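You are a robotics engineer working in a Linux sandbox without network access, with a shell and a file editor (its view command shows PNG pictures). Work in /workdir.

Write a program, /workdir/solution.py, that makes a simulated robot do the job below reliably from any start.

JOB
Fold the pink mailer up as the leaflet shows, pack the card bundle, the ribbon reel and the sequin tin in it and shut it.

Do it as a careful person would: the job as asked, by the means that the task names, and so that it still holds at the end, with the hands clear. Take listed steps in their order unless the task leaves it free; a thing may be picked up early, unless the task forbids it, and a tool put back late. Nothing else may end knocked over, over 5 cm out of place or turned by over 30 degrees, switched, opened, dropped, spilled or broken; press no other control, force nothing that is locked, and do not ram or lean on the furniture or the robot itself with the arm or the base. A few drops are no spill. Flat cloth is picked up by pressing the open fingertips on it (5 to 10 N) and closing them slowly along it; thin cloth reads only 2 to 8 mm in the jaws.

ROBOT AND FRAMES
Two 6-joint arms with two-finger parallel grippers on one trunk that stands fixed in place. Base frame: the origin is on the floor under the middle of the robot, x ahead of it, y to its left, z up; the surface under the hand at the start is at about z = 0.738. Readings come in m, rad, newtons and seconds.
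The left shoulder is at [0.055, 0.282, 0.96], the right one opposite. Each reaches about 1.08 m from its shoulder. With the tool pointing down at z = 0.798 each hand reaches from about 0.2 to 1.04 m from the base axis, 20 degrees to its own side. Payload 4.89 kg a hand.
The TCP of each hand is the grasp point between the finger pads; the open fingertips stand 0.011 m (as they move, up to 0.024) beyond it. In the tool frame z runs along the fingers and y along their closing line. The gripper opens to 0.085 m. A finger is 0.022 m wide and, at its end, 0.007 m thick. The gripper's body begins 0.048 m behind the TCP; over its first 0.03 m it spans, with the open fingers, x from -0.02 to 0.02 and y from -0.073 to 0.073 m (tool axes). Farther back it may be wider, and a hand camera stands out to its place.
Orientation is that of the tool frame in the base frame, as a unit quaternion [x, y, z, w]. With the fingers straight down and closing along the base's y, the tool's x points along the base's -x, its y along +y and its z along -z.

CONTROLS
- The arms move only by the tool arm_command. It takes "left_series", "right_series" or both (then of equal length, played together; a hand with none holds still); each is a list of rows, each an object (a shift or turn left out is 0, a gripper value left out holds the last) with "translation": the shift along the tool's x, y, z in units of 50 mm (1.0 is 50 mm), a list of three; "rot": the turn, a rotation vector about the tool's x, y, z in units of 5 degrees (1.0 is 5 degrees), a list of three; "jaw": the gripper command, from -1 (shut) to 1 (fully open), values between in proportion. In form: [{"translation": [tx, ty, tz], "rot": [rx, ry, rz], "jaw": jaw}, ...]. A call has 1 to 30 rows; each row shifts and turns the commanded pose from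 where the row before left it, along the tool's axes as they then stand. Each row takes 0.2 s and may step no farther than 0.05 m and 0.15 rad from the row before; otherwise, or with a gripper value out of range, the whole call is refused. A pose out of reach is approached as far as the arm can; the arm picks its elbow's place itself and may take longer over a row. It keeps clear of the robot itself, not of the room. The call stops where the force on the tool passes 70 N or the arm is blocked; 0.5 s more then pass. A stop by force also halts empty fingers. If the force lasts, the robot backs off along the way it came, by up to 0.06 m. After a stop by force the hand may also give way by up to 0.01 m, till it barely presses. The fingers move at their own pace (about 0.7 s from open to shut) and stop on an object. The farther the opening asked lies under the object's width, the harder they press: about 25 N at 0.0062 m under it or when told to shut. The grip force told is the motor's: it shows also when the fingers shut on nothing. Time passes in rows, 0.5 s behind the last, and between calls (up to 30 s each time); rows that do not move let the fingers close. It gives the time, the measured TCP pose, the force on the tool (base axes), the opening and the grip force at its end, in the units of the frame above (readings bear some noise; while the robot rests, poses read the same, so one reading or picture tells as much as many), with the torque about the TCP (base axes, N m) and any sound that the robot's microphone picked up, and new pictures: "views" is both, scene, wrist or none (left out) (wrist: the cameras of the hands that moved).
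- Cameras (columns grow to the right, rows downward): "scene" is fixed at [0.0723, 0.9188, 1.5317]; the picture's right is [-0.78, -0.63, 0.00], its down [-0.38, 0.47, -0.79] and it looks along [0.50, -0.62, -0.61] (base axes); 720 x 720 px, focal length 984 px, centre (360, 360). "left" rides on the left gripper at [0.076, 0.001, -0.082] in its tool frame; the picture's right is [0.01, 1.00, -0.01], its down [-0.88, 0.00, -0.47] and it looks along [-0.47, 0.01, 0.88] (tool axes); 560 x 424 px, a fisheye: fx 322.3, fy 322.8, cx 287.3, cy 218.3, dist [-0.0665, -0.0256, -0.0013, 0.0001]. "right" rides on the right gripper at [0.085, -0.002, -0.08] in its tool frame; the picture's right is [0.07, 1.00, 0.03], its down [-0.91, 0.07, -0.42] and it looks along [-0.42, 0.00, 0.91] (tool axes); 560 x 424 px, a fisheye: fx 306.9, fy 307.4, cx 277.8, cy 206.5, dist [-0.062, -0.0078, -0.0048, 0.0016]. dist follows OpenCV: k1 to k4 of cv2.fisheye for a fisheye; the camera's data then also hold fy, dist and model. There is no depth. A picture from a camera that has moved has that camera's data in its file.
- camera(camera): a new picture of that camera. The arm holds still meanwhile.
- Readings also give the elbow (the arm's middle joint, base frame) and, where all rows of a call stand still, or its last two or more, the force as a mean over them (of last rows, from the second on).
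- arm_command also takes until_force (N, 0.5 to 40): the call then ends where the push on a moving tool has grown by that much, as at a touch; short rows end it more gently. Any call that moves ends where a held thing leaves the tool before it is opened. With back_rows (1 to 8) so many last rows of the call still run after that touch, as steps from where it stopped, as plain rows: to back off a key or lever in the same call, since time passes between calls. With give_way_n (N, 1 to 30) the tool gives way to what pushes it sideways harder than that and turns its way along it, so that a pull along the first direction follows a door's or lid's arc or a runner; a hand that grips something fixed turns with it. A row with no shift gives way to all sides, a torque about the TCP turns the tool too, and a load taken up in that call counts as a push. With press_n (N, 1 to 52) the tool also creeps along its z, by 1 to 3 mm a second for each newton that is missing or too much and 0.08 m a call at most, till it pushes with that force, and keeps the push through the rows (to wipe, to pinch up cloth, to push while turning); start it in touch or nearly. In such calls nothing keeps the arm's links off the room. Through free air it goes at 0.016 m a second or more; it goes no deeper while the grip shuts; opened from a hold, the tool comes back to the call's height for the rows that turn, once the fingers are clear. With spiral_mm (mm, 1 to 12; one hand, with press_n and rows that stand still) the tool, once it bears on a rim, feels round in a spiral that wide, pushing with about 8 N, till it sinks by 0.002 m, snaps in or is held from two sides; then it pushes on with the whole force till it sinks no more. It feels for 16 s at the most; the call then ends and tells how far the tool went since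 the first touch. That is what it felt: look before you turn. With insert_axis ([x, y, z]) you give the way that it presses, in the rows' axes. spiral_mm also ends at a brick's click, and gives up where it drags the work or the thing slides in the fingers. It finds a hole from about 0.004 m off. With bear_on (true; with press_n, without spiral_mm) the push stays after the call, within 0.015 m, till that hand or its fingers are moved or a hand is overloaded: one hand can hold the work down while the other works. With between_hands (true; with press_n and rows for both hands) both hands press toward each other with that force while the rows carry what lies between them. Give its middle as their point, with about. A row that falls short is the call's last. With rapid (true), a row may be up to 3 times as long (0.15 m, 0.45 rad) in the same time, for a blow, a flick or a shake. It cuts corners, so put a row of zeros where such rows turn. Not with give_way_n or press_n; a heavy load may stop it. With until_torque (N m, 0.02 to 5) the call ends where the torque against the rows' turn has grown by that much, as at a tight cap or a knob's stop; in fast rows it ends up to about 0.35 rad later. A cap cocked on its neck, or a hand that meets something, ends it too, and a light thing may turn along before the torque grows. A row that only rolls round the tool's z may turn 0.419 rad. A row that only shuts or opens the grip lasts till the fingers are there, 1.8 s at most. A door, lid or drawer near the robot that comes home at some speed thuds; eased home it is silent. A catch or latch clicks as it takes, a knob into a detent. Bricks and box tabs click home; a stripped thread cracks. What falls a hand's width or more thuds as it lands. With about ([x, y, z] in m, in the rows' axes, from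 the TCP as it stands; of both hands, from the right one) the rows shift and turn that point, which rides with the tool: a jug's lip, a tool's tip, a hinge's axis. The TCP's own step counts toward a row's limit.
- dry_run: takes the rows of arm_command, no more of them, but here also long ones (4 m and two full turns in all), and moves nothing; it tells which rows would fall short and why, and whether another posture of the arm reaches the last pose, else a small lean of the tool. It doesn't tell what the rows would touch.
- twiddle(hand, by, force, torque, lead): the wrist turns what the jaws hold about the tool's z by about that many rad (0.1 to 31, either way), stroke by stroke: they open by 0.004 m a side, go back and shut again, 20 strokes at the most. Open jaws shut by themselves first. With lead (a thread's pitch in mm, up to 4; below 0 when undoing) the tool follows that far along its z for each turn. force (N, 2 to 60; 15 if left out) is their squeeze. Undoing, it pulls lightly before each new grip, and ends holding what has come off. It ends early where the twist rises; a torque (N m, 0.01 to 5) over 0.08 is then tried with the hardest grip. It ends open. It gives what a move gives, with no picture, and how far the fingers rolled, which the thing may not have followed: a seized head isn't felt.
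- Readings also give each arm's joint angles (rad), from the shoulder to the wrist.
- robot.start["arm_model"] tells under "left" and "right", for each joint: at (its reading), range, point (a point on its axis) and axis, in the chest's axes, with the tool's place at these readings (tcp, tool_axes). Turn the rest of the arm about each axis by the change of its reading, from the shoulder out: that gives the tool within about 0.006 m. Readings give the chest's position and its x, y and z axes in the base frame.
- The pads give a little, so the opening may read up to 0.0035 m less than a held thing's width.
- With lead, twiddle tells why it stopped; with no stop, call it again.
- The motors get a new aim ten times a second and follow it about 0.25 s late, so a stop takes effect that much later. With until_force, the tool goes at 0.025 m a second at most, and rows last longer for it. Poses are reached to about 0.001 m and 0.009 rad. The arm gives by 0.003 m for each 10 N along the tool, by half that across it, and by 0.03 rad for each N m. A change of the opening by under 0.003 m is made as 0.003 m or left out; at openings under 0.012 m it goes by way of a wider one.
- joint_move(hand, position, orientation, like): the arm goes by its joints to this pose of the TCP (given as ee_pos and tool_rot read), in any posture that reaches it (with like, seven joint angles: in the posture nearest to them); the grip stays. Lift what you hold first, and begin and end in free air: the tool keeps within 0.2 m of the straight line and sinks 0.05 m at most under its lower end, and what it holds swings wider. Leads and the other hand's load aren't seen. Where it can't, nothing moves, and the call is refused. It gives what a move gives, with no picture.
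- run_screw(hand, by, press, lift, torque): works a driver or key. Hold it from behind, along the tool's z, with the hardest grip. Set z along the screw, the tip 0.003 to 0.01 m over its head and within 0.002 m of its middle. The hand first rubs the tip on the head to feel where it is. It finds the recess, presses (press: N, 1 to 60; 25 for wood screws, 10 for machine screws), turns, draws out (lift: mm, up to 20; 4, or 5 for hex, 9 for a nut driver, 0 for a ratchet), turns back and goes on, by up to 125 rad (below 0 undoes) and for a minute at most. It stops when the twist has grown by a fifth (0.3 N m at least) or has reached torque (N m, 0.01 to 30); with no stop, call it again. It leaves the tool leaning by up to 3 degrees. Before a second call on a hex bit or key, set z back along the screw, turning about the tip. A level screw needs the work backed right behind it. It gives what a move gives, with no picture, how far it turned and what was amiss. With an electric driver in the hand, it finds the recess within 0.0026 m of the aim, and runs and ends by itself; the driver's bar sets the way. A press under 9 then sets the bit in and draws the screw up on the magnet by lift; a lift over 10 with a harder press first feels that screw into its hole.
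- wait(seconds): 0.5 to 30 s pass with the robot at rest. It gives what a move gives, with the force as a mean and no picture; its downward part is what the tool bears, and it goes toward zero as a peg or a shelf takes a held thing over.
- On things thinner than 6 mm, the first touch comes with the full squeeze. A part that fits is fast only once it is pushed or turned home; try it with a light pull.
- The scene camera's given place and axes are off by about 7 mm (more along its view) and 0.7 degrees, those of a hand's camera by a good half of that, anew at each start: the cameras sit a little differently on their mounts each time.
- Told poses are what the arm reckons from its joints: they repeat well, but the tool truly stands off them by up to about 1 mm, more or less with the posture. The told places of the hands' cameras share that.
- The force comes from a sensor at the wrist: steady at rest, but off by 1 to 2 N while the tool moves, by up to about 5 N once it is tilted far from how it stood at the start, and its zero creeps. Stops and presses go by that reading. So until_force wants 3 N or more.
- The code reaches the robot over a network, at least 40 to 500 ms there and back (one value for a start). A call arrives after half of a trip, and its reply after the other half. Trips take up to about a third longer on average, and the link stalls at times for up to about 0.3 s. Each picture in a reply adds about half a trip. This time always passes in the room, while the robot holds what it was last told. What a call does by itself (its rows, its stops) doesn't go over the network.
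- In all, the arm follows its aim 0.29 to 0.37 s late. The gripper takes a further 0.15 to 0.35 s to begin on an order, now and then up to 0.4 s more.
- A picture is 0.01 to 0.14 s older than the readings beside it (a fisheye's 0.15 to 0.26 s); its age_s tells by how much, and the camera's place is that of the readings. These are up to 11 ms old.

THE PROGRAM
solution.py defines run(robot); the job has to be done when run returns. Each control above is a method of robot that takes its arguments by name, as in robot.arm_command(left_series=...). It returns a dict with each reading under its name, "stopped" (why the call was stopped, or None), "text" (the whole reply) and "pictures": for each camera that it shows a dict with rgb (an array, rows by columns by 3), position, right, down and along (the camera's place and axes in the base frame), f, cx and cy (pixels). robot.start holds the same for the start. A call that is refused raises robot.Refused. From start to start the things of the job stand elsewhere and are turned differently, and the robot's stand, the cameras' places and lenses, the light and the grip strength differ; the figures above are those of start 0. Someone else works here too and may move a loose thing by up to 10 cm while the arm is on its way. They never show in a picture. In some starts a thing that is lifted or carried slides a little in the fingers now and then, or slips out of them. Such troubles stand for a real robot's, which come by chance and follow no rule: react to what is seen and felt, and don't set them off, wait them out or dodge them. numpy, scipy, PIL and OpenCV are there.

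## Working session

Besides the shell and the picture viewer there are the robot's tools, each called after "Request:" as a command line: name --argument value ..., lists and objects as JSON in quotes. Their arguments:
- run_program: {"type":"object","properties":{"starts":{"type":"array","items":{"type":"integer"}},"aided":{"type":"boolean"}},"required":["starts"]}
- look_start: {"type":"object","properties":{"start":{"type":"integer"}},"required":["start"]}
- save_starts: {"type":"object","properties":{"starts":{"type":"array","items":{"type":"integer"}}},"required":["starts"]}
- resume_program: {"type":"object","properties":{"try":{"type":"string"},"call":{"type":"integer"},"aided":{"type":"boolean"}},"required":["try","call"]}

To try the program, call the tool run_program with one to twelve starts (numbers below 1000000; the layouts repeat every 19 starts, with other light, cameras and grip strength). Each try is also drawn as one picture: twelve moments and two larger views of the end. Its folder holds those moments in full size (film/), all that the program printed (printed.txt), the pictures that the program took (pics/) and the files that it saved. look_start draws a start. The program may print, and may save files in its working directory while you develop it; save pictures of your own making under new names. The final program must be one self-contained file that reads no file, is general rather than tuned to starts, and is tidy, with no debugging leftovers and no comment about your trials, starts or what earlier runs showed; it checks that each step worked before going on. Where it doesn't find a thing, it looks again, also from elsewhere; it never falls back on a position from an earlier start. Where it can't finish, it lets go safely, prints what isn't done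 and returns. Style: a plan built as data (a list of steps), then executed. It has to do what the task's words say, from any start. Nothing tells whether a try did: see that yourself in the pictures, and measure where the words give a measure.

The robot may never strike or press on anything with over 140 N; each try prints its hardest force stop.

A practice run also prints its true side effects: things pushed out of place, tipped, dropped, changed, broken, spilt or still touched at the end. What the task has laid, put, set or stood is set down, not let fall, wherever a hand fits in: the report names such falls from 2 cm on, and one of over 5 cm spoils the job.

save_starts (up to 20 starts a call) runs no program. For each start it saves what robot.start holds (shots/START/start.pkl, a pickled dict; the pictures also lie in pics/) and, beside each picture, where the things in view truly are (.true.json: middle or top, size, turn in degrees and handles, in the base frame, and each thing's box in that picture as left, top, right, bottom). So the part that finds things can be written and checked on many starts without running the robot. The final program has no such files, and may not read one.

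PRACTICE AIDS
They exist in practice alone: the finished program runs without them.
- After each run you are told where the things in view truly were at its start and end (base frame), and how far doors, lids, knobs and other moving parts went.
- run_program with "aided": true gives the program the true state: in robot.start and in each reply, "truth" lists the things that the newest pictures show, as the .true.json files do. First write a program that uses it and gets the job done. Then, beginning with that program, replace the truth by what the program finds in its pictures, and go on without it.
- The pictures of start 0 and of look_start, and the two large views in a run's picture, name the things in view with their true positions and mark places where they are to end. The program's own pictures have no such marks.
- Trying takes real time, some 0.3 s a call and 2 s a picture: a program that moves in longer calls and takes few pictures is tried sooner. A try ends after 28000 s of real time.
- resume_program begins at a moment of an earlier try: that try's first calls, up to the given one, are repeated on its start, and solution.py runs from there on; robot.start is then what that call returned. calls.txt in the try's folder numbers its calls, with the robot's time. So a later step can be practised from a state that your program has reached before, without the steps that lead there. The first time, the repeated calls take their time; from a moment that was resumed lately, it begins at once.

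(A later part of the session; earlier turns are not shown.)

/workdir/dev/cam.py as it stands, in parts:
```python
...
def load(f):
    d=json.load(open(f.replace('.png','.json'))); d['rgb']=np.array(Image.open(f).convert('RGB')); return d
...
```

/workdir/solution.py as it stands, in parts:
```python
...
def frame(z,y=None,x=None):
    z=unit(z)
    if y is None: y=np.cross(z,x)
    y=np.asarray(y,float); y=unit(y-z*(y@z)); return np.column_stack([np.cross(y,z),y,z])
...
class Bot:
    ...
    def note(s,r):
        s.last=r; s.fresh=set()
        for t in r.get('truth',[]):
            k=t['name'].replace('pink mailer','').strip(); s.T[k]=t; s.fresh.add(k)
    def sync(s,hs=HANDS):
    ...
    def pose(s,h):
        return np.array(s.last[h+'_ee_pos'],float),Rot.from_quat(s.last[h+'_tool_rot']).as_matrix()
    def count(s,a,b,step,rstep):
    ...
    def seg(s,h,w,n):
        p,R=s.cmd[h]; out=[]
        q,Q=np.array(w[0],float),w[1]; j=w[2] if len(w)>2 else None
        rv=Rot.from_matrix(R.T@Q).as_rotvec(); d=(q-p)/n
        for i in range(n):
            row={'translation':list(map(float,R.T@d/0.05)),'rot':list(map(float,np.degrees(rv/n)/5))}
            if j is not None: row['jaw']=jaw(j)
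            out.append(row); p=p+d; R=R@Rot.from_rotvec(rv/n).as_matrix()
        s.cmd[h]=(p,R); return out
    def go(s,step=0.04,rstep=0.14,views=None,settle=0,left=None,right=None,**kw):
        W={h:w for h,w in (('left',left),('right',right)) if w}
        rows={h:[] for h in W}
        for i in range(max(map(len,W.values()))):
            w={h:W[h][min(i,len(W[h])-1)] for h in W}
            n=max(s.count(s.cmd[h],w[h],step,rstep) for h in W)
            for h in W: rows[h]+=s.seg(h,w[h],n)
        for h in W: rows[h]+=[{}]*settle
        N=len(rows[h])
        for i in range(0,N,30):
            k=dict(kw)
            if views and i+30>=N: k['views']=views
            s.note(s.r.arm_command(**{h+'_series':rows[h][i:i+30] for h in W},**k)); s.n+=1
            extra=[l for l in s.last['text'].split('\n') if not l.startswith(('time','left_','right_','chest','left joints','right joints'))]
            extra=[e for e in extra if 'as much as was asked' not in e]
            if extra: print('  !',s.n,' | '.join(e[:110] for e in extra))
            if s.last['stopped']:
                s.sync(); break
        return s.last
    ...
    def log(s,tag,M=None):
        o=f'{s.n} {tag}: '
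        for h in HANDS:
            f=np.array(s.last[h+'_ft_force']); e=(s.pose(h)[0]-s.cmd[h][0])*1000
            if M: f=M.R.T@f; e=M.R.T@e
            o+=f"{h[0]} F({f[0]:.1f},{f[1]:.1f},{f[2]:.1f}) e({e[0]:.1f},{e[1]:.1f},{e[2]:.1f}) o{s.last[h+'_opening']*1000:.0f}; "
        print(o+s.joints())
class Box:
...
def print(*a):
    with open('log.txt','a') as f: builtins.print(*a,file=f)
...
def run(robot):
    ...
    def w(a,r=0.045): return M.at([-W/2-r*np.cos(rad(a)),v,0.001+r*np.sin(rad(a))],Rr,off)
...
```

```bash
mkdir -p /workdir/src; cd /workdir
cat > src/a_core.py <<'EOF'
"""Folds a roll-end mailer from its flat blank, packs three gifts in it and shuts it."""
from dataclasses import dataclass, field, replace
from typing import NamedTuple, Optional

import cv2
import numpy as np
from scipy import ndimage
from scipy.optimize import least_squares
from scipy.spatial.transform import Rotation

# Lengths are in metres, forces in newtons and angles in degrees.
# The mailer's frame lies on the table under the middle of its floor: U points
# from the front wall to the back wall and V to the left. A side is +1 (left) or -1.
U, V, UP = np.eye(3)
LEFT, RIGHT = 1, -1
HAND = {LEFT: "left", RIGHT: "right"}

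OPEN = 0.085            # widest opening of the jaws
PAD_HALF = 0.011        # half the width of a finger
PAD_THICK = 0.007       # thickness of a fingertip
HEEL = 0.032            # how far a finger's linkage stands out behind its pad
BOARD = 0.0025          # thickness of the card


class Failed(Exception):
    """A step did not come out as it should."""


# ---------------------------------------------------------------- geometry

def unit(vector):
    vector = np.asarray(vector, float)
    return vector / np.linalg.norm(vector)


def turn(axis, degrees):
    return Rotation.from_rotvec(unit(axis) * np.radians(degrees)).as_matrix()


def heading(vector):
    return float(np.degrees(np.arctan2(vector[1], vector[0])))


def toward(degrees):
    return turn(UP, degrees) @ U


def wrapped(degrees, period=360.0):
    return (degrees + period / 2) % period - period / 2


def tool_axes(camera_side, lean_to=U, lean=0.0):
    """Fingers down, the camera on the given side, and the wrist leant over toward lean_to."""
    x = unit(camera_side)
    upright = np.column_stack([x, np.cross(-UP, x), -UP])
    return turn(np.cross(UP, lean_to), lean) @ upright


def tip_length(opening):
    """How far the fingertips stand beyond the TCP at this opening."""
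    return np.sqrt(0.0575 ** 2 - (opening / 2 - 0.0056) ** 2) - 0.0331


class Pose(NamedTuple):
    """A place and axes of the TCP in the base frame, and the opening asked (None keeps it)."""
    at: np.ndarray
    axes: np.ndarray
    opening: Optional[float] = None

    def shifted(self, by):
        return self._replace(at=self.at + by)

    def opened(self, opening):
        return self._replace(opening=opening)


def tip_pose(point, axes, opening=0.0):
    """The pose that has the middle between the fingertips at this point."""
    return Pose(np.asarray(point, float) - axes[:, 2] * tip_length(opening), axes, opening)


# -------------------------------------------------------------------- arms

class Arms:
    """Plays paths of poses as rows of arm_command, and keeps track of the commanded poses."""

    WRIST, LINK, OFFSET = 0.242, 0.100, 0.133    # TCP to wrist, wrist link, sideways offset
    FOLDED, STRETCHED = 0.20, 0.805              # usable distances from shoulder to forearm's end

    def __init__(self, robot):
        self.robot = robot
        self.reply = robot.start
        self.clicks = 0
        self.aim = {side: self.pose(side) for side in HAND}
        chest = np.array(robot.start["chest position"])
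        self.base = {side: chest + robot.start["arm_model"][name]["point"][0] for side, name in HAND.items()}

    def pose(self, side):
        name = HAND[side]
        return Pose(np.array(self.reply[name + "_ee_pos"]),
                    Rotation.from_quat(self.reply[name + "_tool_rot"]).as_matrix())

    def force(self, side):
        return np.array(self.reply[HAND[side] + "_ft_force"])

    def opening(self, side):
        return self.reply[HAND[side] + "_opening"]

    def tip(self, side):
        pose = self.pose(side)
        return pose.at + pose.axes[:, 2] * tip_length(self.opening(side))

    def homeward(self, side, point):
        """The level direction from a point to this arm's base."""
        return unit((self.base[side] - point) * [1, 1, 0])

    def limbs(self, side, pose):
        """The wrist's middle and the forearm's end when the hand is at this pose."""
        wrist = pose.at - self.WRIST * pose.axes[:, 2]
        out = wrist - self.base[side]
        swing = np.degrees(np.arcsin(min(1.0, self.OFFSET / np.hypot(*out[:2]))))
        across = toward(heading(out) + side * swing + 90)
        return wrist, wrist + side * self.OFFSET * across - self.LINK * unit(np.cross(pose.axes[:, 2], across))

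    def slack(self, side, poses):
        """How much reach is to spare at the worst of these poses; below 0 it is out of reach."""
        spans = [np.linalg.norm(self.limbs(side, pose)[1] - self.base[side]) for pose in poses]
        return min(self.STRETCHED - max(spans), min(spans) - self.FOLDED)

    def resync(self, *sides):
        for side in sides:
            self.aim[side] = self.pose(side)

    def _rows(self, side, goal, count):
        at, axes, _ = self.aim[side]
        shift = (goal.at - at) / count
        twist = Rotation.from_matrix(axes.T @ goal.axes).as_rotvec() / count
        rows = []
        for _ in range(count):
            rows.append({"translation": (axes.T @ shift / 0.05).tolist(), "rot": (np.degrees(twist) / 5).tolist()})
            if goal.opening is not None:
                rows[-1]["jaw"] = float(np.clip(2 * goal.opening / OPEN - 1, -1, 1))
            axes = axes @ Rotation.from_rotvec(twist).as_matrix()
        self.aim[side] = Pose(goal.at, goal.axes)
        return rows

    def _row_count(self, side, goal, step):
        twist = Rotation.from_matrix(self.aim[side].axes.T @ goal.axes).magnitude()
        return max(1, int(np.ceil(max(np.linalg.norm(goal.at - self.aim[side].at) / step, twist / 0.145))))

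    def _take(self, reply):
        self.reply = reply
        self.clicks += reply["text"].count("click")

    def move(self, paths, step=0.045, rest=0, views=None, **options):
        """Moves the hands along {side: poses}, by at most step a row, and then rests for some rows.

        Gives True if until_force ended the move; any other stop is a failure.
        """
        rows = {side: [] for side in paths}
        for index in range(max(map(len, paths.values()))):
            goals = {side: path[min(index, len(path) - 1)] for side, path in paths.items()}
            count = max(self._row_count(side, goal, step) for side, goal in goals.items())
            for side, goal in goals.items():
                rows[side] += self._rows(side, goal, count)
        total = max(map(len, rows.values())) + rest
        for first in range(0, total, 30):
            series = {HAND[side] + "_series": (rows[side] + [{}] * rest)[first:first + 30] for side in rows}
            if views and first + 30 >= total:
                series["views"] = views
            self._take(self.robot.arm_command(**series, **options))
            stopped = self.reply["stopped"]
            if stopped:
                self.resync(*HAND)
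                if "until_force" in options and "as much as was asked" in stopped:
                    return True
                raise Failed(stopped)
        return False

    def travel(self, paths, **options):
        """A move that ends in free air, where the readings tell the commanded poses anew."""
        self.move(paths, **options)
        self.resync(*paths)

    def feel(self, side, shift, force, step=0.002):
        """Moves a hand straight until it touches; gives whether it did."""
        return self.move({side: [self.aim[side].shifted(shift)]}, step=step, until_force=force)

    def bear_down(self, side, force):
        """Presses a hand down from just over the work, and leaves it pressing."""
        down = (self.aim[side].axes.T @ -UP).tolist()
        for _ in range(2):
            self.move({side: []}, rest=5, press_n=force, bear_on=True, insert_axis=down)
            self.resync(side)
            if self.force(side)[2] > 0.7 * force:
                return
        raise Failed("the holding hand found nothing to press on")

    def set_jaws(self, side, opening):
        self.move({side: [self.aim[side].opened(opening)]})

    def wait(self, seconds):
        self._take(self.robot.wait(seconds=seconds))

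    def swing(self, side, start, goal):
        """Poses from start to goal that roll the wrist the way round that its joint allows."""
        def roll(pose):
            return wrapped(heading(pose.axes[:, 0]) - heading(self.homeward(side, pose.at)))

        if abs(roll(start) - roll(goal)) < 130:
            return [goal]
        middle = (start.at + goal.at) / 2
        camera_side = turn(UP, (roll(start) + roll(goal)) / 2) @ self.homeward(side, middle)
        return [Pose(middle, tool_axes(camera_side), goal.opening), goal]
EOF
cat > src/b_mailer.py <<'EOF'


# ------------------------------------------------------------------ mailer

@dataclass
class Mailer:
    """The mailer as rigid panels on hinges. A point is named by where it lies in the flat blank."""
    origin: np.ndarray      # on the table, under the middle of the floor
    yaw: float
    length: float           # of the floor, along V
    width: float            # of the floor, along U
    height: float
    folds: dict = field(default_factory=dict)    # {panel: angle of its crease}

    @property
    def axes(self):
        return turn(UP, self.yaw)

    @property
    def ear_line(self):
        return self.length / 2 - 0.0032

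    @property
    def ear_length(self):
        return 0.45 * self.width

    @property
    def roll_line(self):
        return self.length / 2 + self.height - 0.0005

    @property
    def side_end(self):
        return self.roll_line + 0.0066 + self.height - 0.0015

    @property
    def lid_line(self):
        return self.width / 2 + self.height - 0.0005

    @property
    def tuck_line(self):
        return self.lid_line + self.width - 0.003

    @property
    def tuck_length(self):
        return 0.88 * self.height

    @property
    def wing_line(self):
        return self.length / 2 - 0.0108

    @property
    def wing_depth(self):
        return 0.74 * self.height

    def hinge(self, panel):
        """A panel's parent, a point of its crease and the way it runs from there. A panel is (kind, side)."""
        kind, side = panel
        return {
            "front": (None, -self.width / 2 * U, -U),
            "back": (None, self.width / 2 * U, U),
            "lid": (BACK, self.lid_line * U, U),
            "tuck": (LID, self.tuck_line * U, U),
            "wing": (LID, side * self.wing_line * V, side * V),
            "front ear": (FRONT, side * self.ear_line * V, side * V),
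            "back ear": (BACK, side * self.ear_line * V, side * V),
            "outer": (None, side * self.length / 2 * V, side * V),
            "rim": (("outer", side), side * self.roll_line * V, side * V),
            "inner": (("rim", side), side * (self.roll_line + 0.0066) * V, side * V),
        }[kind]

    def placing(self, panel, folds=None):
        """The turn and shift that take a panel from the flat blank to where these folds put it."""
        folds = {**self.folds, **(folds or {})}
        axes, shift = np.eye(3), np.zeros(3)
        while panel is not None:
            parent, point, outward = self.hinge(panel)
            if folds.get(panel):
                pivot = point + UP * BOARD / 2
                fold = turn(np.cross(outward, UP), folds[panel])
                axes, shift = fold @ axes, fold @ (shift - pivot) + pivot
            panel = parent
        return axes, shift

    def folded(self, panel, points, folds=None):
        """Where points of a panel lie in the mailer's frame."""
        axes, shift = self.placing(panel, folds)
        return np.asarray(points, float) @ axes.T + shift

    def world(self, points):
        return self.origin + np.asarray(points, float) @ self.axes.T

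    def local(self, points):
        return (np.asarray(points, float) - self.origin) @ self.axes

    def pose(self, point, axes, opening=0.0):
        """As tip_pose, for a point and axes in the mailer's frame."""
        return tip_pose(self.world(point), self.axes @ axes, opening)


FRONT, BACK, LID, TUCK = ("front", 0), ("back", 0), ("lid", 0), ("tuck", 0)
EOF
cat > src/d_fold.py <<'EOF'


# ------------------------------------------------------------ basic moves

@dataclass
class Job:
    """What the steps share."""
    arms: Arms
    mailer: Optional[Mailer] = None
    holder: Optional[int] = None     # the hand that is pressing the mailer down
    lifter: int = LEFT               # the hand that raises the back wall


def route(job, side, goal, height):
    """A path that keeps the TCP this high over the table until it is above the goal."""
    level = job.mailer.origin[2] + height
    start, over = (pose.shifted(UP * max(0.0, level - pose.at[2])) for pose in (job.arms.aim[side], goal))
    path = job.arms.swing(side, start, over)
    if start.at[2] > job.arms.aim[side].at[2]:
        path.insert(0, start)
    return path + [goal] if over.at[2] > goal.at[2] else path


def standby(job, side):
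    """Where a hand waits, out of the other one's way."""
    origin = job.mailer.origin
    spot = np.array([np.clip(origin[0] - 0.1, 0.45, 0.6), origin[1] + side * 0.33, origin[2] + 0.2])
    return Pose(spot, tool_axes(toward(180 - side * 50)))


def let_go(job):
    """The holding hand eases off."""
    if job.holder is not None:
        side, job.holder = job.holder, None
        job.arms.travel({side: [job.arms.aim[side].shifted(UP * 0.03)]}, step=0.02)


def hold_down(job, side, pose, force, other_path=None):
    """Sets a hand on the mailer and leaves it pressing; the other one may travel meanwhile."""
    paths = {side: route(job, side, pose.shifted(UP * 0.006), job.mailer.height + 0.06)}
    if other_path:
        paths[-side] = other_path
    job.arms.travel(paths)
    job.arms.bear_down(side, force)
    job.holder = side


def prise_pose(mailer, edge, normal, camera_side):
    """Shut fingers upright, just over the table beside a cut edge."""
    return mailer.pose(edge + normal * (PAD_HALF + 0.006) + UP * 0.006, tool_axes(camera_side))


def prise_up(job, side, wall, edge, normal, squeeze, angle):
    """Lifts a flat wall by friction on a cut edge, so far that it stays off the table.

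    The hand starts from prise_pose. Squeeze is how far it is aimed into the edge.
    """
    arms, mailer = job.arms, job.mailer
    start, outward = arms.aim[side], mailer.axes @ normal
    for attempt in range(3):
        idle = arms.force(side)
        arms.feel(side, -UP * (mailer.local(arms.tip(side))[2] + 0.005), 3)
        if not arms.feel(side, -outward * 0.02, 4, step=0.0015):
            raise Failed("the edge of the card was not felt")
        touch = arms.aim[side].shifted(-UP * 0.0006)
        grip = edge - normal * squeeze * (1 + 0.3 * attempt)
        arc = [touch.shifted(mailer.axes @ (mailer.folded(wall, grip, {wall: a}) - edge))
               for a in np.linspace(0, angle, 11)]
        arms.move({side: arc[:1] + arc}, step=0.015)
        lifted = np.linalg.norm(arms.force(side) - idle) > 2.5
        clear = arms.aim[side].shifted(UP * 0.015 + outward * 0.012)
        if lifted:
            return [clear]
        arms.travel({side: [clear, start.shifted(UP * (clear.at[2] - start.at[2])), start]})
    raise Failed("the card kept slipping off the fingertips")


def pushing(mailer, panel, point, angle, axes):
    """The pose in which shut fingertips, behind a point of a panel, hold it at this angle."""
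    inward = mailer.placing(panel, {panel: angle})[0] @ UP
    corner = axes @ (np.tanh(4 * inward @ axes) * [PAD_HALF, PAD_THICK, 0])
    return mailer.pose(mailer.folded(panel, point, {panel: angle}) - corner, axes)


# ---------------------------------------------------------- the tray's folds

OVERFOLD = 133      # a crease keeps only some of its fold, so walls are folded this far
SETTING_TIME = 6    # and held there for this many seconds


def back_wall_moves(job, side):
    """The poses with which this hand raises the back wall, by the lid's wing on its side."""
    mailer = job.mailer
    spot = np.array([-0.02, -side * 0.03, BOARD])
    home = mailer.axes.T @ job.arms.homeward(-side, mailer.world(spot))
    holds = [mailer.pose(spot, tool_axes(home, home, lean)) for lean in (20, 10, 0)]
    hold = next((pose for pose in holds if job.arms.slack(-side, [pose]) > 0.02), holds[0])

    normal = toward(side * 20)
    edge = np.array([mailer.tuck_line - 0.0145, side * (mailer.wing_line + 0.024), 0])
    prise = prise_pose(mailer, edge, normal, -normal)

    axes = tool_axes(-side * V, side * V, 50)
    reach = mailer.lid_line + 0.6 * mailer.width

    def under_wing(angle, depth):
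        point = [reach, side * (mailer.wing_line + mailer.wing_depth - depth), 0]
        return mailer.pose(mailer.folded(BACK, point, {BACK: angle}) - U * OPEN / 2, axes, OPEN)

    scoop = [under_wing(*way) for way in ((6, -0.02), (6, 0.016), (20, 0.018), (35, 0.02), (50, 0.024), (70, 0.028))]
    return hold, (edge, normal), prise, scoop


def wing_grip(mailer, side, angle):
    """The pose of a hand that has a flat wing in its jaws, with the back wall at this angle."""
    point = [mailer.lid_line + 0.53 * mailer.width, side * (mailer.wing_line + mailer.wing_depth - 0.036), BOARD / 2]
    axes = turn(-V, angle - 90) @ tool_axes(-side * V, side * V, 50)
    return mailer.pose(mailer.folded(BACK, point, {BACK: angle}), axes)


def choose_lifter(job):
    """The hand that raises the back wall with more room to spare."""
    def room(side):
        hold, _, prise, scoop = back_wall_moves(job, side)
        poses = [prise] + scoop + [wing_grip(job.mailer, side, 90)]
        apart = min(np.linalg.norm(mine - other) for pose in poses
                    for mine in job.arms.limbs(side, pose) for other in job.arms.limbs(-side, hold))
        skew = side * wrapped(job.mailer.yaw - heading(job.mailer.origin))
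        return min(job.arms.slack(side, poses + [wing_grip(job.mailer, side, OVERFOLD)]),
                   job.arms.slack(-side, [hold]), apart - 0.16, 0.05 + 0.001 * skew)

    return max(HAND, key=room)


def raise_back_wall(job):
    arms, mailer = job.arms, job.mailer
    side = job.lifter = choose_lifter(job)
    hold, (edge, normal), prise, scoop = back_wall_moves(job, side)
    hold_down(job, -side, hold, 32, route(job, side, prise, 0.12))
    away = prise_up(job, side, BACK, edge, normal, 0.0045, 55)
    over = scoop[0].shifted(UP * 0.11)
    arms.travel({side: away + arms.swing(side, away[-1], over) + [scoop[0]]})
    arms.move({side: scoop[1:]}, step=0.02)
    arms.move({side: [wing_grip(mailer, side, 90)]}, rest=5)
    if not 0.0005 < arms.opening(side) < 0.006:
        raise Failed("the lid's wing is not in the jaws")
    let_go(job)
    arms.travel({-side: route(job, -side, standby(job, -side), 0.08)})
    arms.move({side: [wing_grip(mailer, side, angle) for angle in np.linspace(90, OVERFOLD + 4, 7)[1:]]})
    arms.wait(SETTING_TIME)
    arms.move({side: [wing_grip(mailer, side, angle) for angle in np.linspace(OVERFOLD, 78, 8)]})
    mailer.folds[BACK] = 78


def release_wing(job):
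    arms, side = job.arms, job.lifter
    arms.set_jaws(side, 0.06)
    clear = arms.aim[side].shifted(-arms.aim[side].axes[:, 2] * 0.08)
    arms.travel({side: [clear] + arms.swing(side, clear, standby(job, side))})


def raise_front_wall(job, side):
    arms, mailer = job.arms, job.mailer
    hold = mailer.pose([mailer.width / 2 - 0.045, -side * 0.03, BOARD], tool_axes(-side * V, -side * V, 25))
    edge = np.array([-mailer.width / 2 - mailer.height, side * 0.025, 0])
    hold_down(job, -side, hold, 38, route(job, side, prise_pose(mailer, edge, -U, -U), 0.12))
    away = prise_up(job, side, FRONT, edge, -U, 0.005, 55)

    def behind(angle, share):
        point = edge + U * (1 - share) * mailer.height
        return pushing(mailer, FRONT, point, angle, tool_axes(-U, -U, 20))

    def under(angle, share):
        axes = tool_axes(-U, -U, 20)
        point = mailer.folded(FRONT, edge + U * (1 - share) * mailer.height, {FRONT: angle})
        return mailer.pose(point + axes[:, 0] * PAD_HALF, axes)

    arms.travel({side: away + [under(35, 1.3), under(9, 1.12)]})
    fold = ((10, 0.9), (25, 0.85), (45, 0.78), (65, 0.75), (85, 0.75), (105, 0.78), (120, 0.8), (OVERFOLD, 0.8))
    arms.move({side: [under(*way) for way in fold]}, step=0.012)
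    arms.wait(SETTING_TIME)
    arms.travel({side: [under(105, 0.8), under(75, 0.85), under(65, 1.4)]}, step=0.03)
    mailer.folds[FRONT] = 79


def brace(job, side, other_goal):
    """Sets this hand on the floor, with its linkage spread to keep the long walls from passing upright."""
    mailer = job.mailer
    if job.holder == side:
        job.arms.travel({-side: route(job, -side, other_goal, mailer.height + 0.05)})
        return
    let_go(job)
    pose = mailer.pose([0, side * 0.03, BOARD + 0.003], tool_axes(side * V, side * V, 15),
                       mailer.width + 0.008 - 2 * HEEL)
    job.arms.move({side: route(job, side, pose.shifted(mailer.axes @ (side * V * 0.12 + UP * 0.12)), mailer.height + 0.05),
                   -side: [job.arms.aim[-side].shifted(UP * 0.08)]})
    hold_down(job, side, pose, 30, route(job, -side, other_goal, mailer.height + 0.05))


def ear_sweep(mailer, kind, side):
    """The poses in which a fingertip swings an ear in, well past square."""
    end = 1 if kind == "back ear" else -1
    point = np.array([end * (mailer.width / 2 + 0.026), side * (mailer.ear_line + mailer.ear_length - 0.014), 0])
    poses = []
    for angle in (-22, 0, 25, 50, 75, 100, 120, 140, 158):
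        dodge = np.interp(angle, (0, 70, 158), (-8, 0, 25 if end > 0 else 5))
        axes = turn(-end * V, dodge) @ tool_axes(side * V, side * V, 32)
        poses.append(pushing(mailer, (kind, side), point, angle, axes))
    return poses


def fold_ears(job, side):
    arms, mailer = job.arms, job.mailer
    out, ahead = mailer.axes @ (side * V), mailer.axes @ U
    back, front = ear_sweep(mailer, "back ear", side), ear_sweep(mailer, "front ear", side)
    beside = mailer.pose([0, side * (mailer.length / 2 + 0.09), mailer.height + 0.03], tool_axes(side * V, side * V, 32))
    brace(job, -side, beside)
    arms.travel({side: [back[0].shifted(out * 0.05), back[0]]})
    arms.move({side: back[1:]}, step=0.015)
    lifted = back[-2].shifted(UP * mailer.height - ahead * 0.01)
    arms.travel({side: [back[-2], lifted, front[0].shifted(UP * mailer.height), front[0]]})
    arms.move({side: front[1:]}, step=0.015)
    arms.travel({side: [front[-2], front[-2].shifted(UP * mailer.height), beside]})
    mailer.folds.update({("back ear", side): 85, ("front ear", side): 85})
EOF
cat > dev/hooks.py <<'EOF'


# ===== development hooks =====
import builtins, time as _time, pickle as _pickle, base64 as _b64, traceback as _tb, sys as _sys
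def log(*a):
    with open('log.txt','a') as f: builtins.print(*a,file=f)
class Spy:
    def __init__(s,robot,n0):
        s.r=robot; s.start=robot.start; s.Refused=robot.Refused; s.n=n0; s.T={}; s.job=None; s.old={}; s.note(robot.start); s.verbose=True
    def note(s,r):
        for t in r.get('truth',[]): s.T[t['name'].replace('pink mailer','').strip()]=t
    def joints(s,every=False):
        ab={'front wall':'F','back wall':'B','lid':'lid','tuck flap':'tuck'}
        for sd in ('left','right'):
            for k,v in (('front ear','fe'),('back ear','be'),('outer wall','o'),('wall top','t'),('inner wall','i'),('lid wing','w')): ab[sd+' '+k]=sd[0].upper()+v
        out=[]
        for k,v in ab.items():
            if k in s.T and (abs(s.T[k]['now']-s.old.get(k,0))>=1.5 or every and abs(s.T[k]['now'])>1): out.append(f"{v}={s.T[k]['now']:.0f}"); s.old[k]=s.T[k]['now']
        if '' in s.T and s.job and s.job.mailer:
            m=s.T['']; M=s.job.mailer; d=M.local(m['centre'])*1000; st=np.array([*d,wrapped(m['yaw']+90-M.yaw),m['tilt']])
            if every or np.abs(st-s.old.get('',0)).max()>1.3: out.append(f"|box({d[0]:.0f},{d[1]:.0f},{d[2]:.0f}) y{st[3]:.0f} t{m['tilt']}"); s.old['']=st
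        return ' '.join(out)
    def __getattr__(s,name):
        f=getattr(s.r,name)
        def call(**k):
            r=f(**k); s.n+=1; s.note(r)
            fr=_sys._getframe(1)
            while 'self' in fr.f_locals: fr=fr.f_back
            o=f"{s.n} {fr.f_code.co_name[:12]}:{fr.f_lineno-fr.f_code.co_firstlineno} "
            for sd,h in HAND.items():
                if (h+'_series' in k or name=='wait') and s.job and s.job.mailer:
                    A=s.job.mailer.axes; F=A.T@r[h+'_ft_force']; e=A.T@(r[h+'_ee_pos']-s.job.arms.aim[sd].at)*1000
                    o+=f"{h[0]}"+(f" F({F[0]:.0f},{F[1]:.0f},{F[2]:.0f})" if np.abs(F).max()>1.8 else '')+(f" e({e[0]:.0f},{e[1]:.0f},{e[2]:.0f})" if np.abs(e).max()>1.5 else '')+f" o{r[h+'_opening']*1000:.1f}; "
            extra=[l for l in r['text'].split('\n') if l and not l.startswith(('time','left_','right_','chest','left joints','right joints')) and 'picture' not in l and 'camera' not in l]
            extra=['touch' if 'as much as was asked' in e else e[:150] for e in extra]
            if s.verbose or [e for e in extra if e!='touch']: log(o+s.joints(),*extra)
            return r
        return call
def true_mailer(job,dims=None):
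    T=job.arms.robot.T; m=T['']; a=m['yaw']+90
    for p,q,add in (('right outer wall','left outer wall',-90),):
        if p in T and q in T:
            b=heading(np.subtract(T[q]['pivot'],T[p]['pivot']))+add
            if abs(wrapped(b-a))<1: a+=wrapped(b-a)/2
    o=np.array(m['centre'])-[0,0,0.0013]
    if job.mailer is None:
        H=2*np.linalg.norm(np.subtract(T['back wall']['centre'],T['back wall']['pivot']))
        for sd in ('left','right'):
            if sd+' wall top' in T and sd+' outer wall' in T: H=np.linalg.norm(np.subtract(T[sd+' wall top']['pivot'],T[sd+' outer wall']['pivot']))+0.0005
        job.mailer=Mailer(o,a,m['size'][0],m['size'][1],H)
    else: job.mailer.origin=o; job.mailer.yaw=a
def snap(job,*cams):
    for c in cams or ('scene',): job.arms.robot.camera(camera=c)
def dev_run(robot,steps,state=None,n0=0,verbose=True):
    spy=Spy(robot,n0); spy.verbose=verbose; job=Job(Arms(spy)); spy.job=job; t0=_time.time()
    if state:
        d=_pickle.loads(_b64.b64decode(state)); job.arms.aim={k:Pose(*v) for k,v in d.pop('aim').items()}
        spy.T={**d.pop('T'),**spy.T}
        for k,v in d.items(): setattr(job,k,thaw(v))
    for step in steps:
        log('==',step[0].__name__,step[1:],f"t={job.arms.reply['time']:.0f} real={_time.time()-t0:.0f} call={spy.n}",spy.joints(True))
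        try: step[0](job,*step[1:])
        except Exception as e:
            log('FAILED',repr(e) if isinstance(e,Failed) else _tb.format_exc()); break
        d={k:freeze(v) for k,v in vars(job).items() if k!='arms'}; d['aim']={k:tuple(v) for k,v in job.arms.aim.items()}; d['T']=spy.T
        open(f'state_{spy.n}.txt','w').write(_b64.b64encode(_pickle.dumps(d)).decode())
    log('== end',f"t={job.arms.reply['time']:.0f} real={_time.time()-t0:.0f} call={spy.n}",spy.joints(True))
    return job
def freeze(v):
    if hasattr(v,'__dataclass_fields__'): return ('@',type(v).__name__,{k:freeze(x) for k,x in vars(v).items()})
    if isinstance(v,dict): return {k:freeze(x) for k,x in v.items()}
    if isinstance(v,list): return [freeze(x) for x in v]
    return v
def thaw(v):
    if isinstance(v,tuple) and len(v)==3 and isinstance(v[0],str) and v[0]=='@': return globals()[v[1]](**{k:thaw(x) for k,x in v[2].items()})
    if isinstance(v,dict): return {k:thaw(x) for k,x in v.items()}
    if isinstance(v,list): return [thaw(x) for x in v]
    return v
EOF
cat > dev/build.py <<'EOF'
#!/usr/bin/env python3
"""build.py final | build.py 'steps' [run call]"""
import sys,glob,os
os.chdir('/workdir')
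src=''.join(open(f).read() for f in sorted(glob.glob('src/*.py')))
if sys.argv[1]!='final':
    state,n0=None,0
    if len(sys.argv)>2:
        n0=int(sys.argv[3]); state=open(glob.glob(f'runs/{sys.argv[2]}*/**/state_{n0}.txt',recursive=True)[0]).read()
    src+=open('dev/hooks.py').read()+(open('dev/extra.py').read() if os.path.exists('dev/extra.py') else '')+f"\ndef run(robot):\n    return dev_run(robot,[{sys.argv[1]}],{state!r},{n0})\n"
compile(src,'solution.py','exec'); open('solution.py','w').write(src)
EOF
cat > dev/mock.py <<'EOF'
#!/usr/bin/env python3
"""Offline kinematic check of solution.py (dev build): reach, joint limits, arm-arm and arm-table clearance. No contact physics."""
import sys,os,pickle,json,numpy as np,importlib.util
from scipy.spatial.transform import Rotation as Rot
def rot(a,t):
    K=np.array([[0,-a[2],a[1]],[a[2],0,-a[0]],[-a[1],a[0],0]]); return np.eye(3)+np.sin(t)*K+(1-np.cos(t))*K@K
class Arm:
    def __init__(s,m,chest):
        k=[0,1,3,4,5,6]; s.q0=np.array(m['at'])[k]; s.q=s.q0.copy(); s.lim=np.array(m['range'])[k]; s.P=np.array(m['point'])[k]+chest
        s.A=np.array(m['axis'])[k]; s.A/=np.linalg.norm(s.A,axis=1)[:,None]; s.p0=np.array(m['tcp'])+chest; s.R0=Rot.from_matrix(np.array(m['tool_axes']).T).as_matrix(); s.p,s.R=s.p0,s.R0; s.o=0.085
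    def fk(s,q):
        R=np.eye(3); t=np.zeros(3); P=[];A=[]
        for i in range(6):
            P.append(R@s.P[i]+t); A.append(R@s.A[i]); Q=rot(s.A[i],q[i]-s.q0[i]); t=t+R@(s.P[i]-Q@s.P[i]); R=R@Q
        return R@s.p0+t,R@s.R0,np.array(P),np.array(A)
    def solve(s):
        for it in range(25):
            p,R,P,A=s.fk(s.q); e=np.r_[s.p-p,0.3*Rot.from_matrix(s.R@R.T).as_rotvec()]
            if np.abs(e).max()<2e-4: break
            J=np.vstack([np.cross(A,p-P).T,0.3*A.T]); s.q=np.clip(s.q+np.clip(np.linalg.solve(J.T@J+1e-4*np.eye(6),J.T@e),-.2,.2),s.lim[:,0],s.lim[:,1])
        S=[]
        def cap(a,b,r,n): S.extend([*(a+(b-a)*t),r] for t in np.linspace(0,1,n))
        off=(P[1]-P[0]); cap(P[0],P[1],.07,3); cap(P[0],P[0]-[0,0,.16],.075,2); cap(P[1],P[2]+off,.058,7); cap(P[2]+off,P[2],.06,3); cap(P[2],P[3],.045,8); cap(P[3]+(P[3]-P[4])*.15,P[4],.045,4); cap(P[4]+(P[4]-P[5])*.15,P[5],.045,3); cap(P[5]-R[:,2]*.015,p-R[:,2]*.1,.042,4)
        h=s.o/2
        for l in ([.085,0,-.085,.025],[-.045,0,-.115,.018],[0,.045,-.07,.022],[0,-.045,-.07,.022],[0,h+.015,-.035,.018],[0,-h-.015,-.035,.018],[0,h+.004,0,.011],[0,-h-.004,0,.011]): S.append([*(p+R@l[:3]),l[3]])
        s.S=np.array(S); return np.linalg.norm(e)
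class Mock:
    class Refused(Exception): pass
    def __init__(s,n,pose=None):
        s.start=pickle.load(open(f'/workdir/shots/{n}/start.pkl','rb')); T={}
        for c in ['scene','left','right']:
            for t in json.load(open(f'/workdir/shots/{n}/pics/000_{c}.true.json'))['things']: T[t['name']]=t
        s.z=T['pink mailer']['foot_top_z'][0]
        if pose: T['pink mailer']['centre'][:2]=pose[:2]; T['pink mailer']['yaw']=pose[2]-90
        s.start['truth']=list(T.values()); s.arm={h:Arm(s.start['arm_model'][h],np.array(s.start['chest position'])) for h in ('left','right')}; s.t=0; s.w={}; s.k=0; s.mock=True
    def worst(s,k,v):
        f=sys._getframe()
        while f.f_back.f_code.co_name!='dev_run': f=f.f_back
        if k not in s.w or v<s.w[k][0]: s.w[k]=(v,f'{f.f_code.co_name[:14]}:{f.f_lineno-f.f_code.co_firstlineno}')
    def reply(s,stopped=None,F=None):
        r={'stopped':stopped,'text':'click','time':s.t,'pictures':{}}; s.k+=1
        for h,a in s.arm.items():
            r[h+'_ee_pos']=a.p.copy(); r[h+'_tool_rot']=Rot.from_matrix(a.R).as_quat(); r[h+'_opening']=max(a.o,0.002); r[h+'_ft_force']=np.array([0,0,F or 5.0*(s.k%4)]); r[h+'_wrist_torque']=np.zeros(3)
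        return r
    def wait(s,seconds): s.t+=seconds+.3; return s.reply()
    def camera(s,camera): s.t+=.4; return s.reply()
    def arm_command(s,**k):
        ser={h:k[h+'_series'] for h in s.arm if h+'_series' in k}; n=len(next(iter(ser.values())))
        if 'until_force' in k: n=max(1,int(n*0.4))
        for i in range(n):
            for h,rows in ser.items():
                a=s.arm[h]; r=rows[i]; d=np.array(r.get('translation',[0,0,0]))*.05; w=np.radians(5*np.array(r.get('rot',[0,0,0])))
                assert np.linalg.norm(d)<=.05 and np.linalg.norm(w)<=.15
                a.p=a.p+a.R@d; a.R=a.R@Rot.from_rotvec(w).as_matrix()
                if 'jaw' in r: a.o=(r['jaw']+1)*.0425
            for h,a in s.arm.items():
                if h in ser or not hasattr(a,'S'):
                    s.worst('ik',-a.solve()*1000); s.worst('lim',np.degrees(np.minimum(a.q-a.lim[:,0],a.lim[:,1]-a.q).min())); s.worst('sing',np.degrees(min(a.q[4],np.pi-a.q[4])))
                    s.worst('table',((a.S[8:-2,2]-a.S[8:-2,3]).min()-s.z)*1000)
            A,B=s.arm['left'].S,s.arm['right'].S
            s.worst('gap',(np.linalg.norm(A[:,None,:3]-B[None,:,:3],axis=2)-A[:,None,3]-B[None,:,3]).min()*1000)
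        s.t+=n*.2+.8
        return s.reply('as much as was asked' if 'until_force' in k else None,k.get('press_n'))
if __name__=='__main__':
    os.makedirs('/tmp/mock',exist_ok=True); os.chdir('/tmp/mock')
    spec=importlib.util.spec_from_file_location('sol','/workdir/solution.py'); sol=importlib.util.module_from_spec(spec); sys.modules['sol']=sol; spec.loader.exec_module(sol)
    for a in sys.argv[1:] or range(19):
        a=[float(x) for x in str(a).split(',')]
        if os.path.exists('log.txt'): os.remove('log.txt')
        m=Mock(int(a[0]),a[1:]); job=sol.run(m); L=open('log.txt').read()
        th={'ik':-1,'lim':10,'sing':20,'table':25,'gap':40}
        print(a,f'lifter {job.lifter} t={m.t:.0f}',' '.join(f'{k}={v[0]:.0f}@{v[1]}' for k,v in m.w.items() if v[0]<th[k]),L[L.index('FAILED'):][:900] if 'FAILED' in L else '')
EOF
chmod +x dev/*.py; dev/build.py '(true_mailer,),(raise_back_wall,),(release_wing,)' && dev/mock.py;  dev/build.py '(true_mailer,),(raise_back_wall,),(release_wing,),(snap,),(raise_front_wall,1),(fold_ears,1),(snap,),(fold_ears,-1)' && dev/mock.py 0
```

```text
[0.0] lifter 1 t=43  
[1.0] lifter 1 t=44  
[2.0] lifter 1 t=43 lim=9@raise_back_wal:4 
[3.0] lifter -1 t=42  
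[4.0] lifter -1 t=42  
[5.0] lifter 1 t=44  
[6.0] lifter 1 t=44  
[7.0] lifter 1 t=43  
[8.0] lifter -1 t=43  
[9.0] lifter -1 t=43  
[10.0] lifter -1 t=47 ik=-123@raise_back_wal:14 lim=0@raise_back_wal:7 table=9@raise_back_wal:7 
[11.0] lifter -1 t=49 ik=-32@raise_back_wal:7 lim=0@raise_back_wal:7 table=22@raise_back_wal:7 
[12.0] lifter 1 t=43 lim=7@raise_back_wal:14 
[13.0] lifter -1 t=43 ik=-301@raise_back_wal:4 lim=0@raise_back_wal:4 table=-86@raise_back_wal:4 
[14.0] lifter 1 t=43 ik=-47@raise_back_wal:14 lim=0@raise_back_wal:14 
[15.0] lifter -1 t=43  
[16.0] lifter -1 t=43 ik=-100@raise_back_wal:4 lim=0@raise_back_wal:4 table=19@raise_back_wal:5 
[17.0] lifter 1 t=43  
[18.0] lifter -1 t=43  
[0.0] lifter 1 t=105 gap=31@raise_front_wa:18 
```

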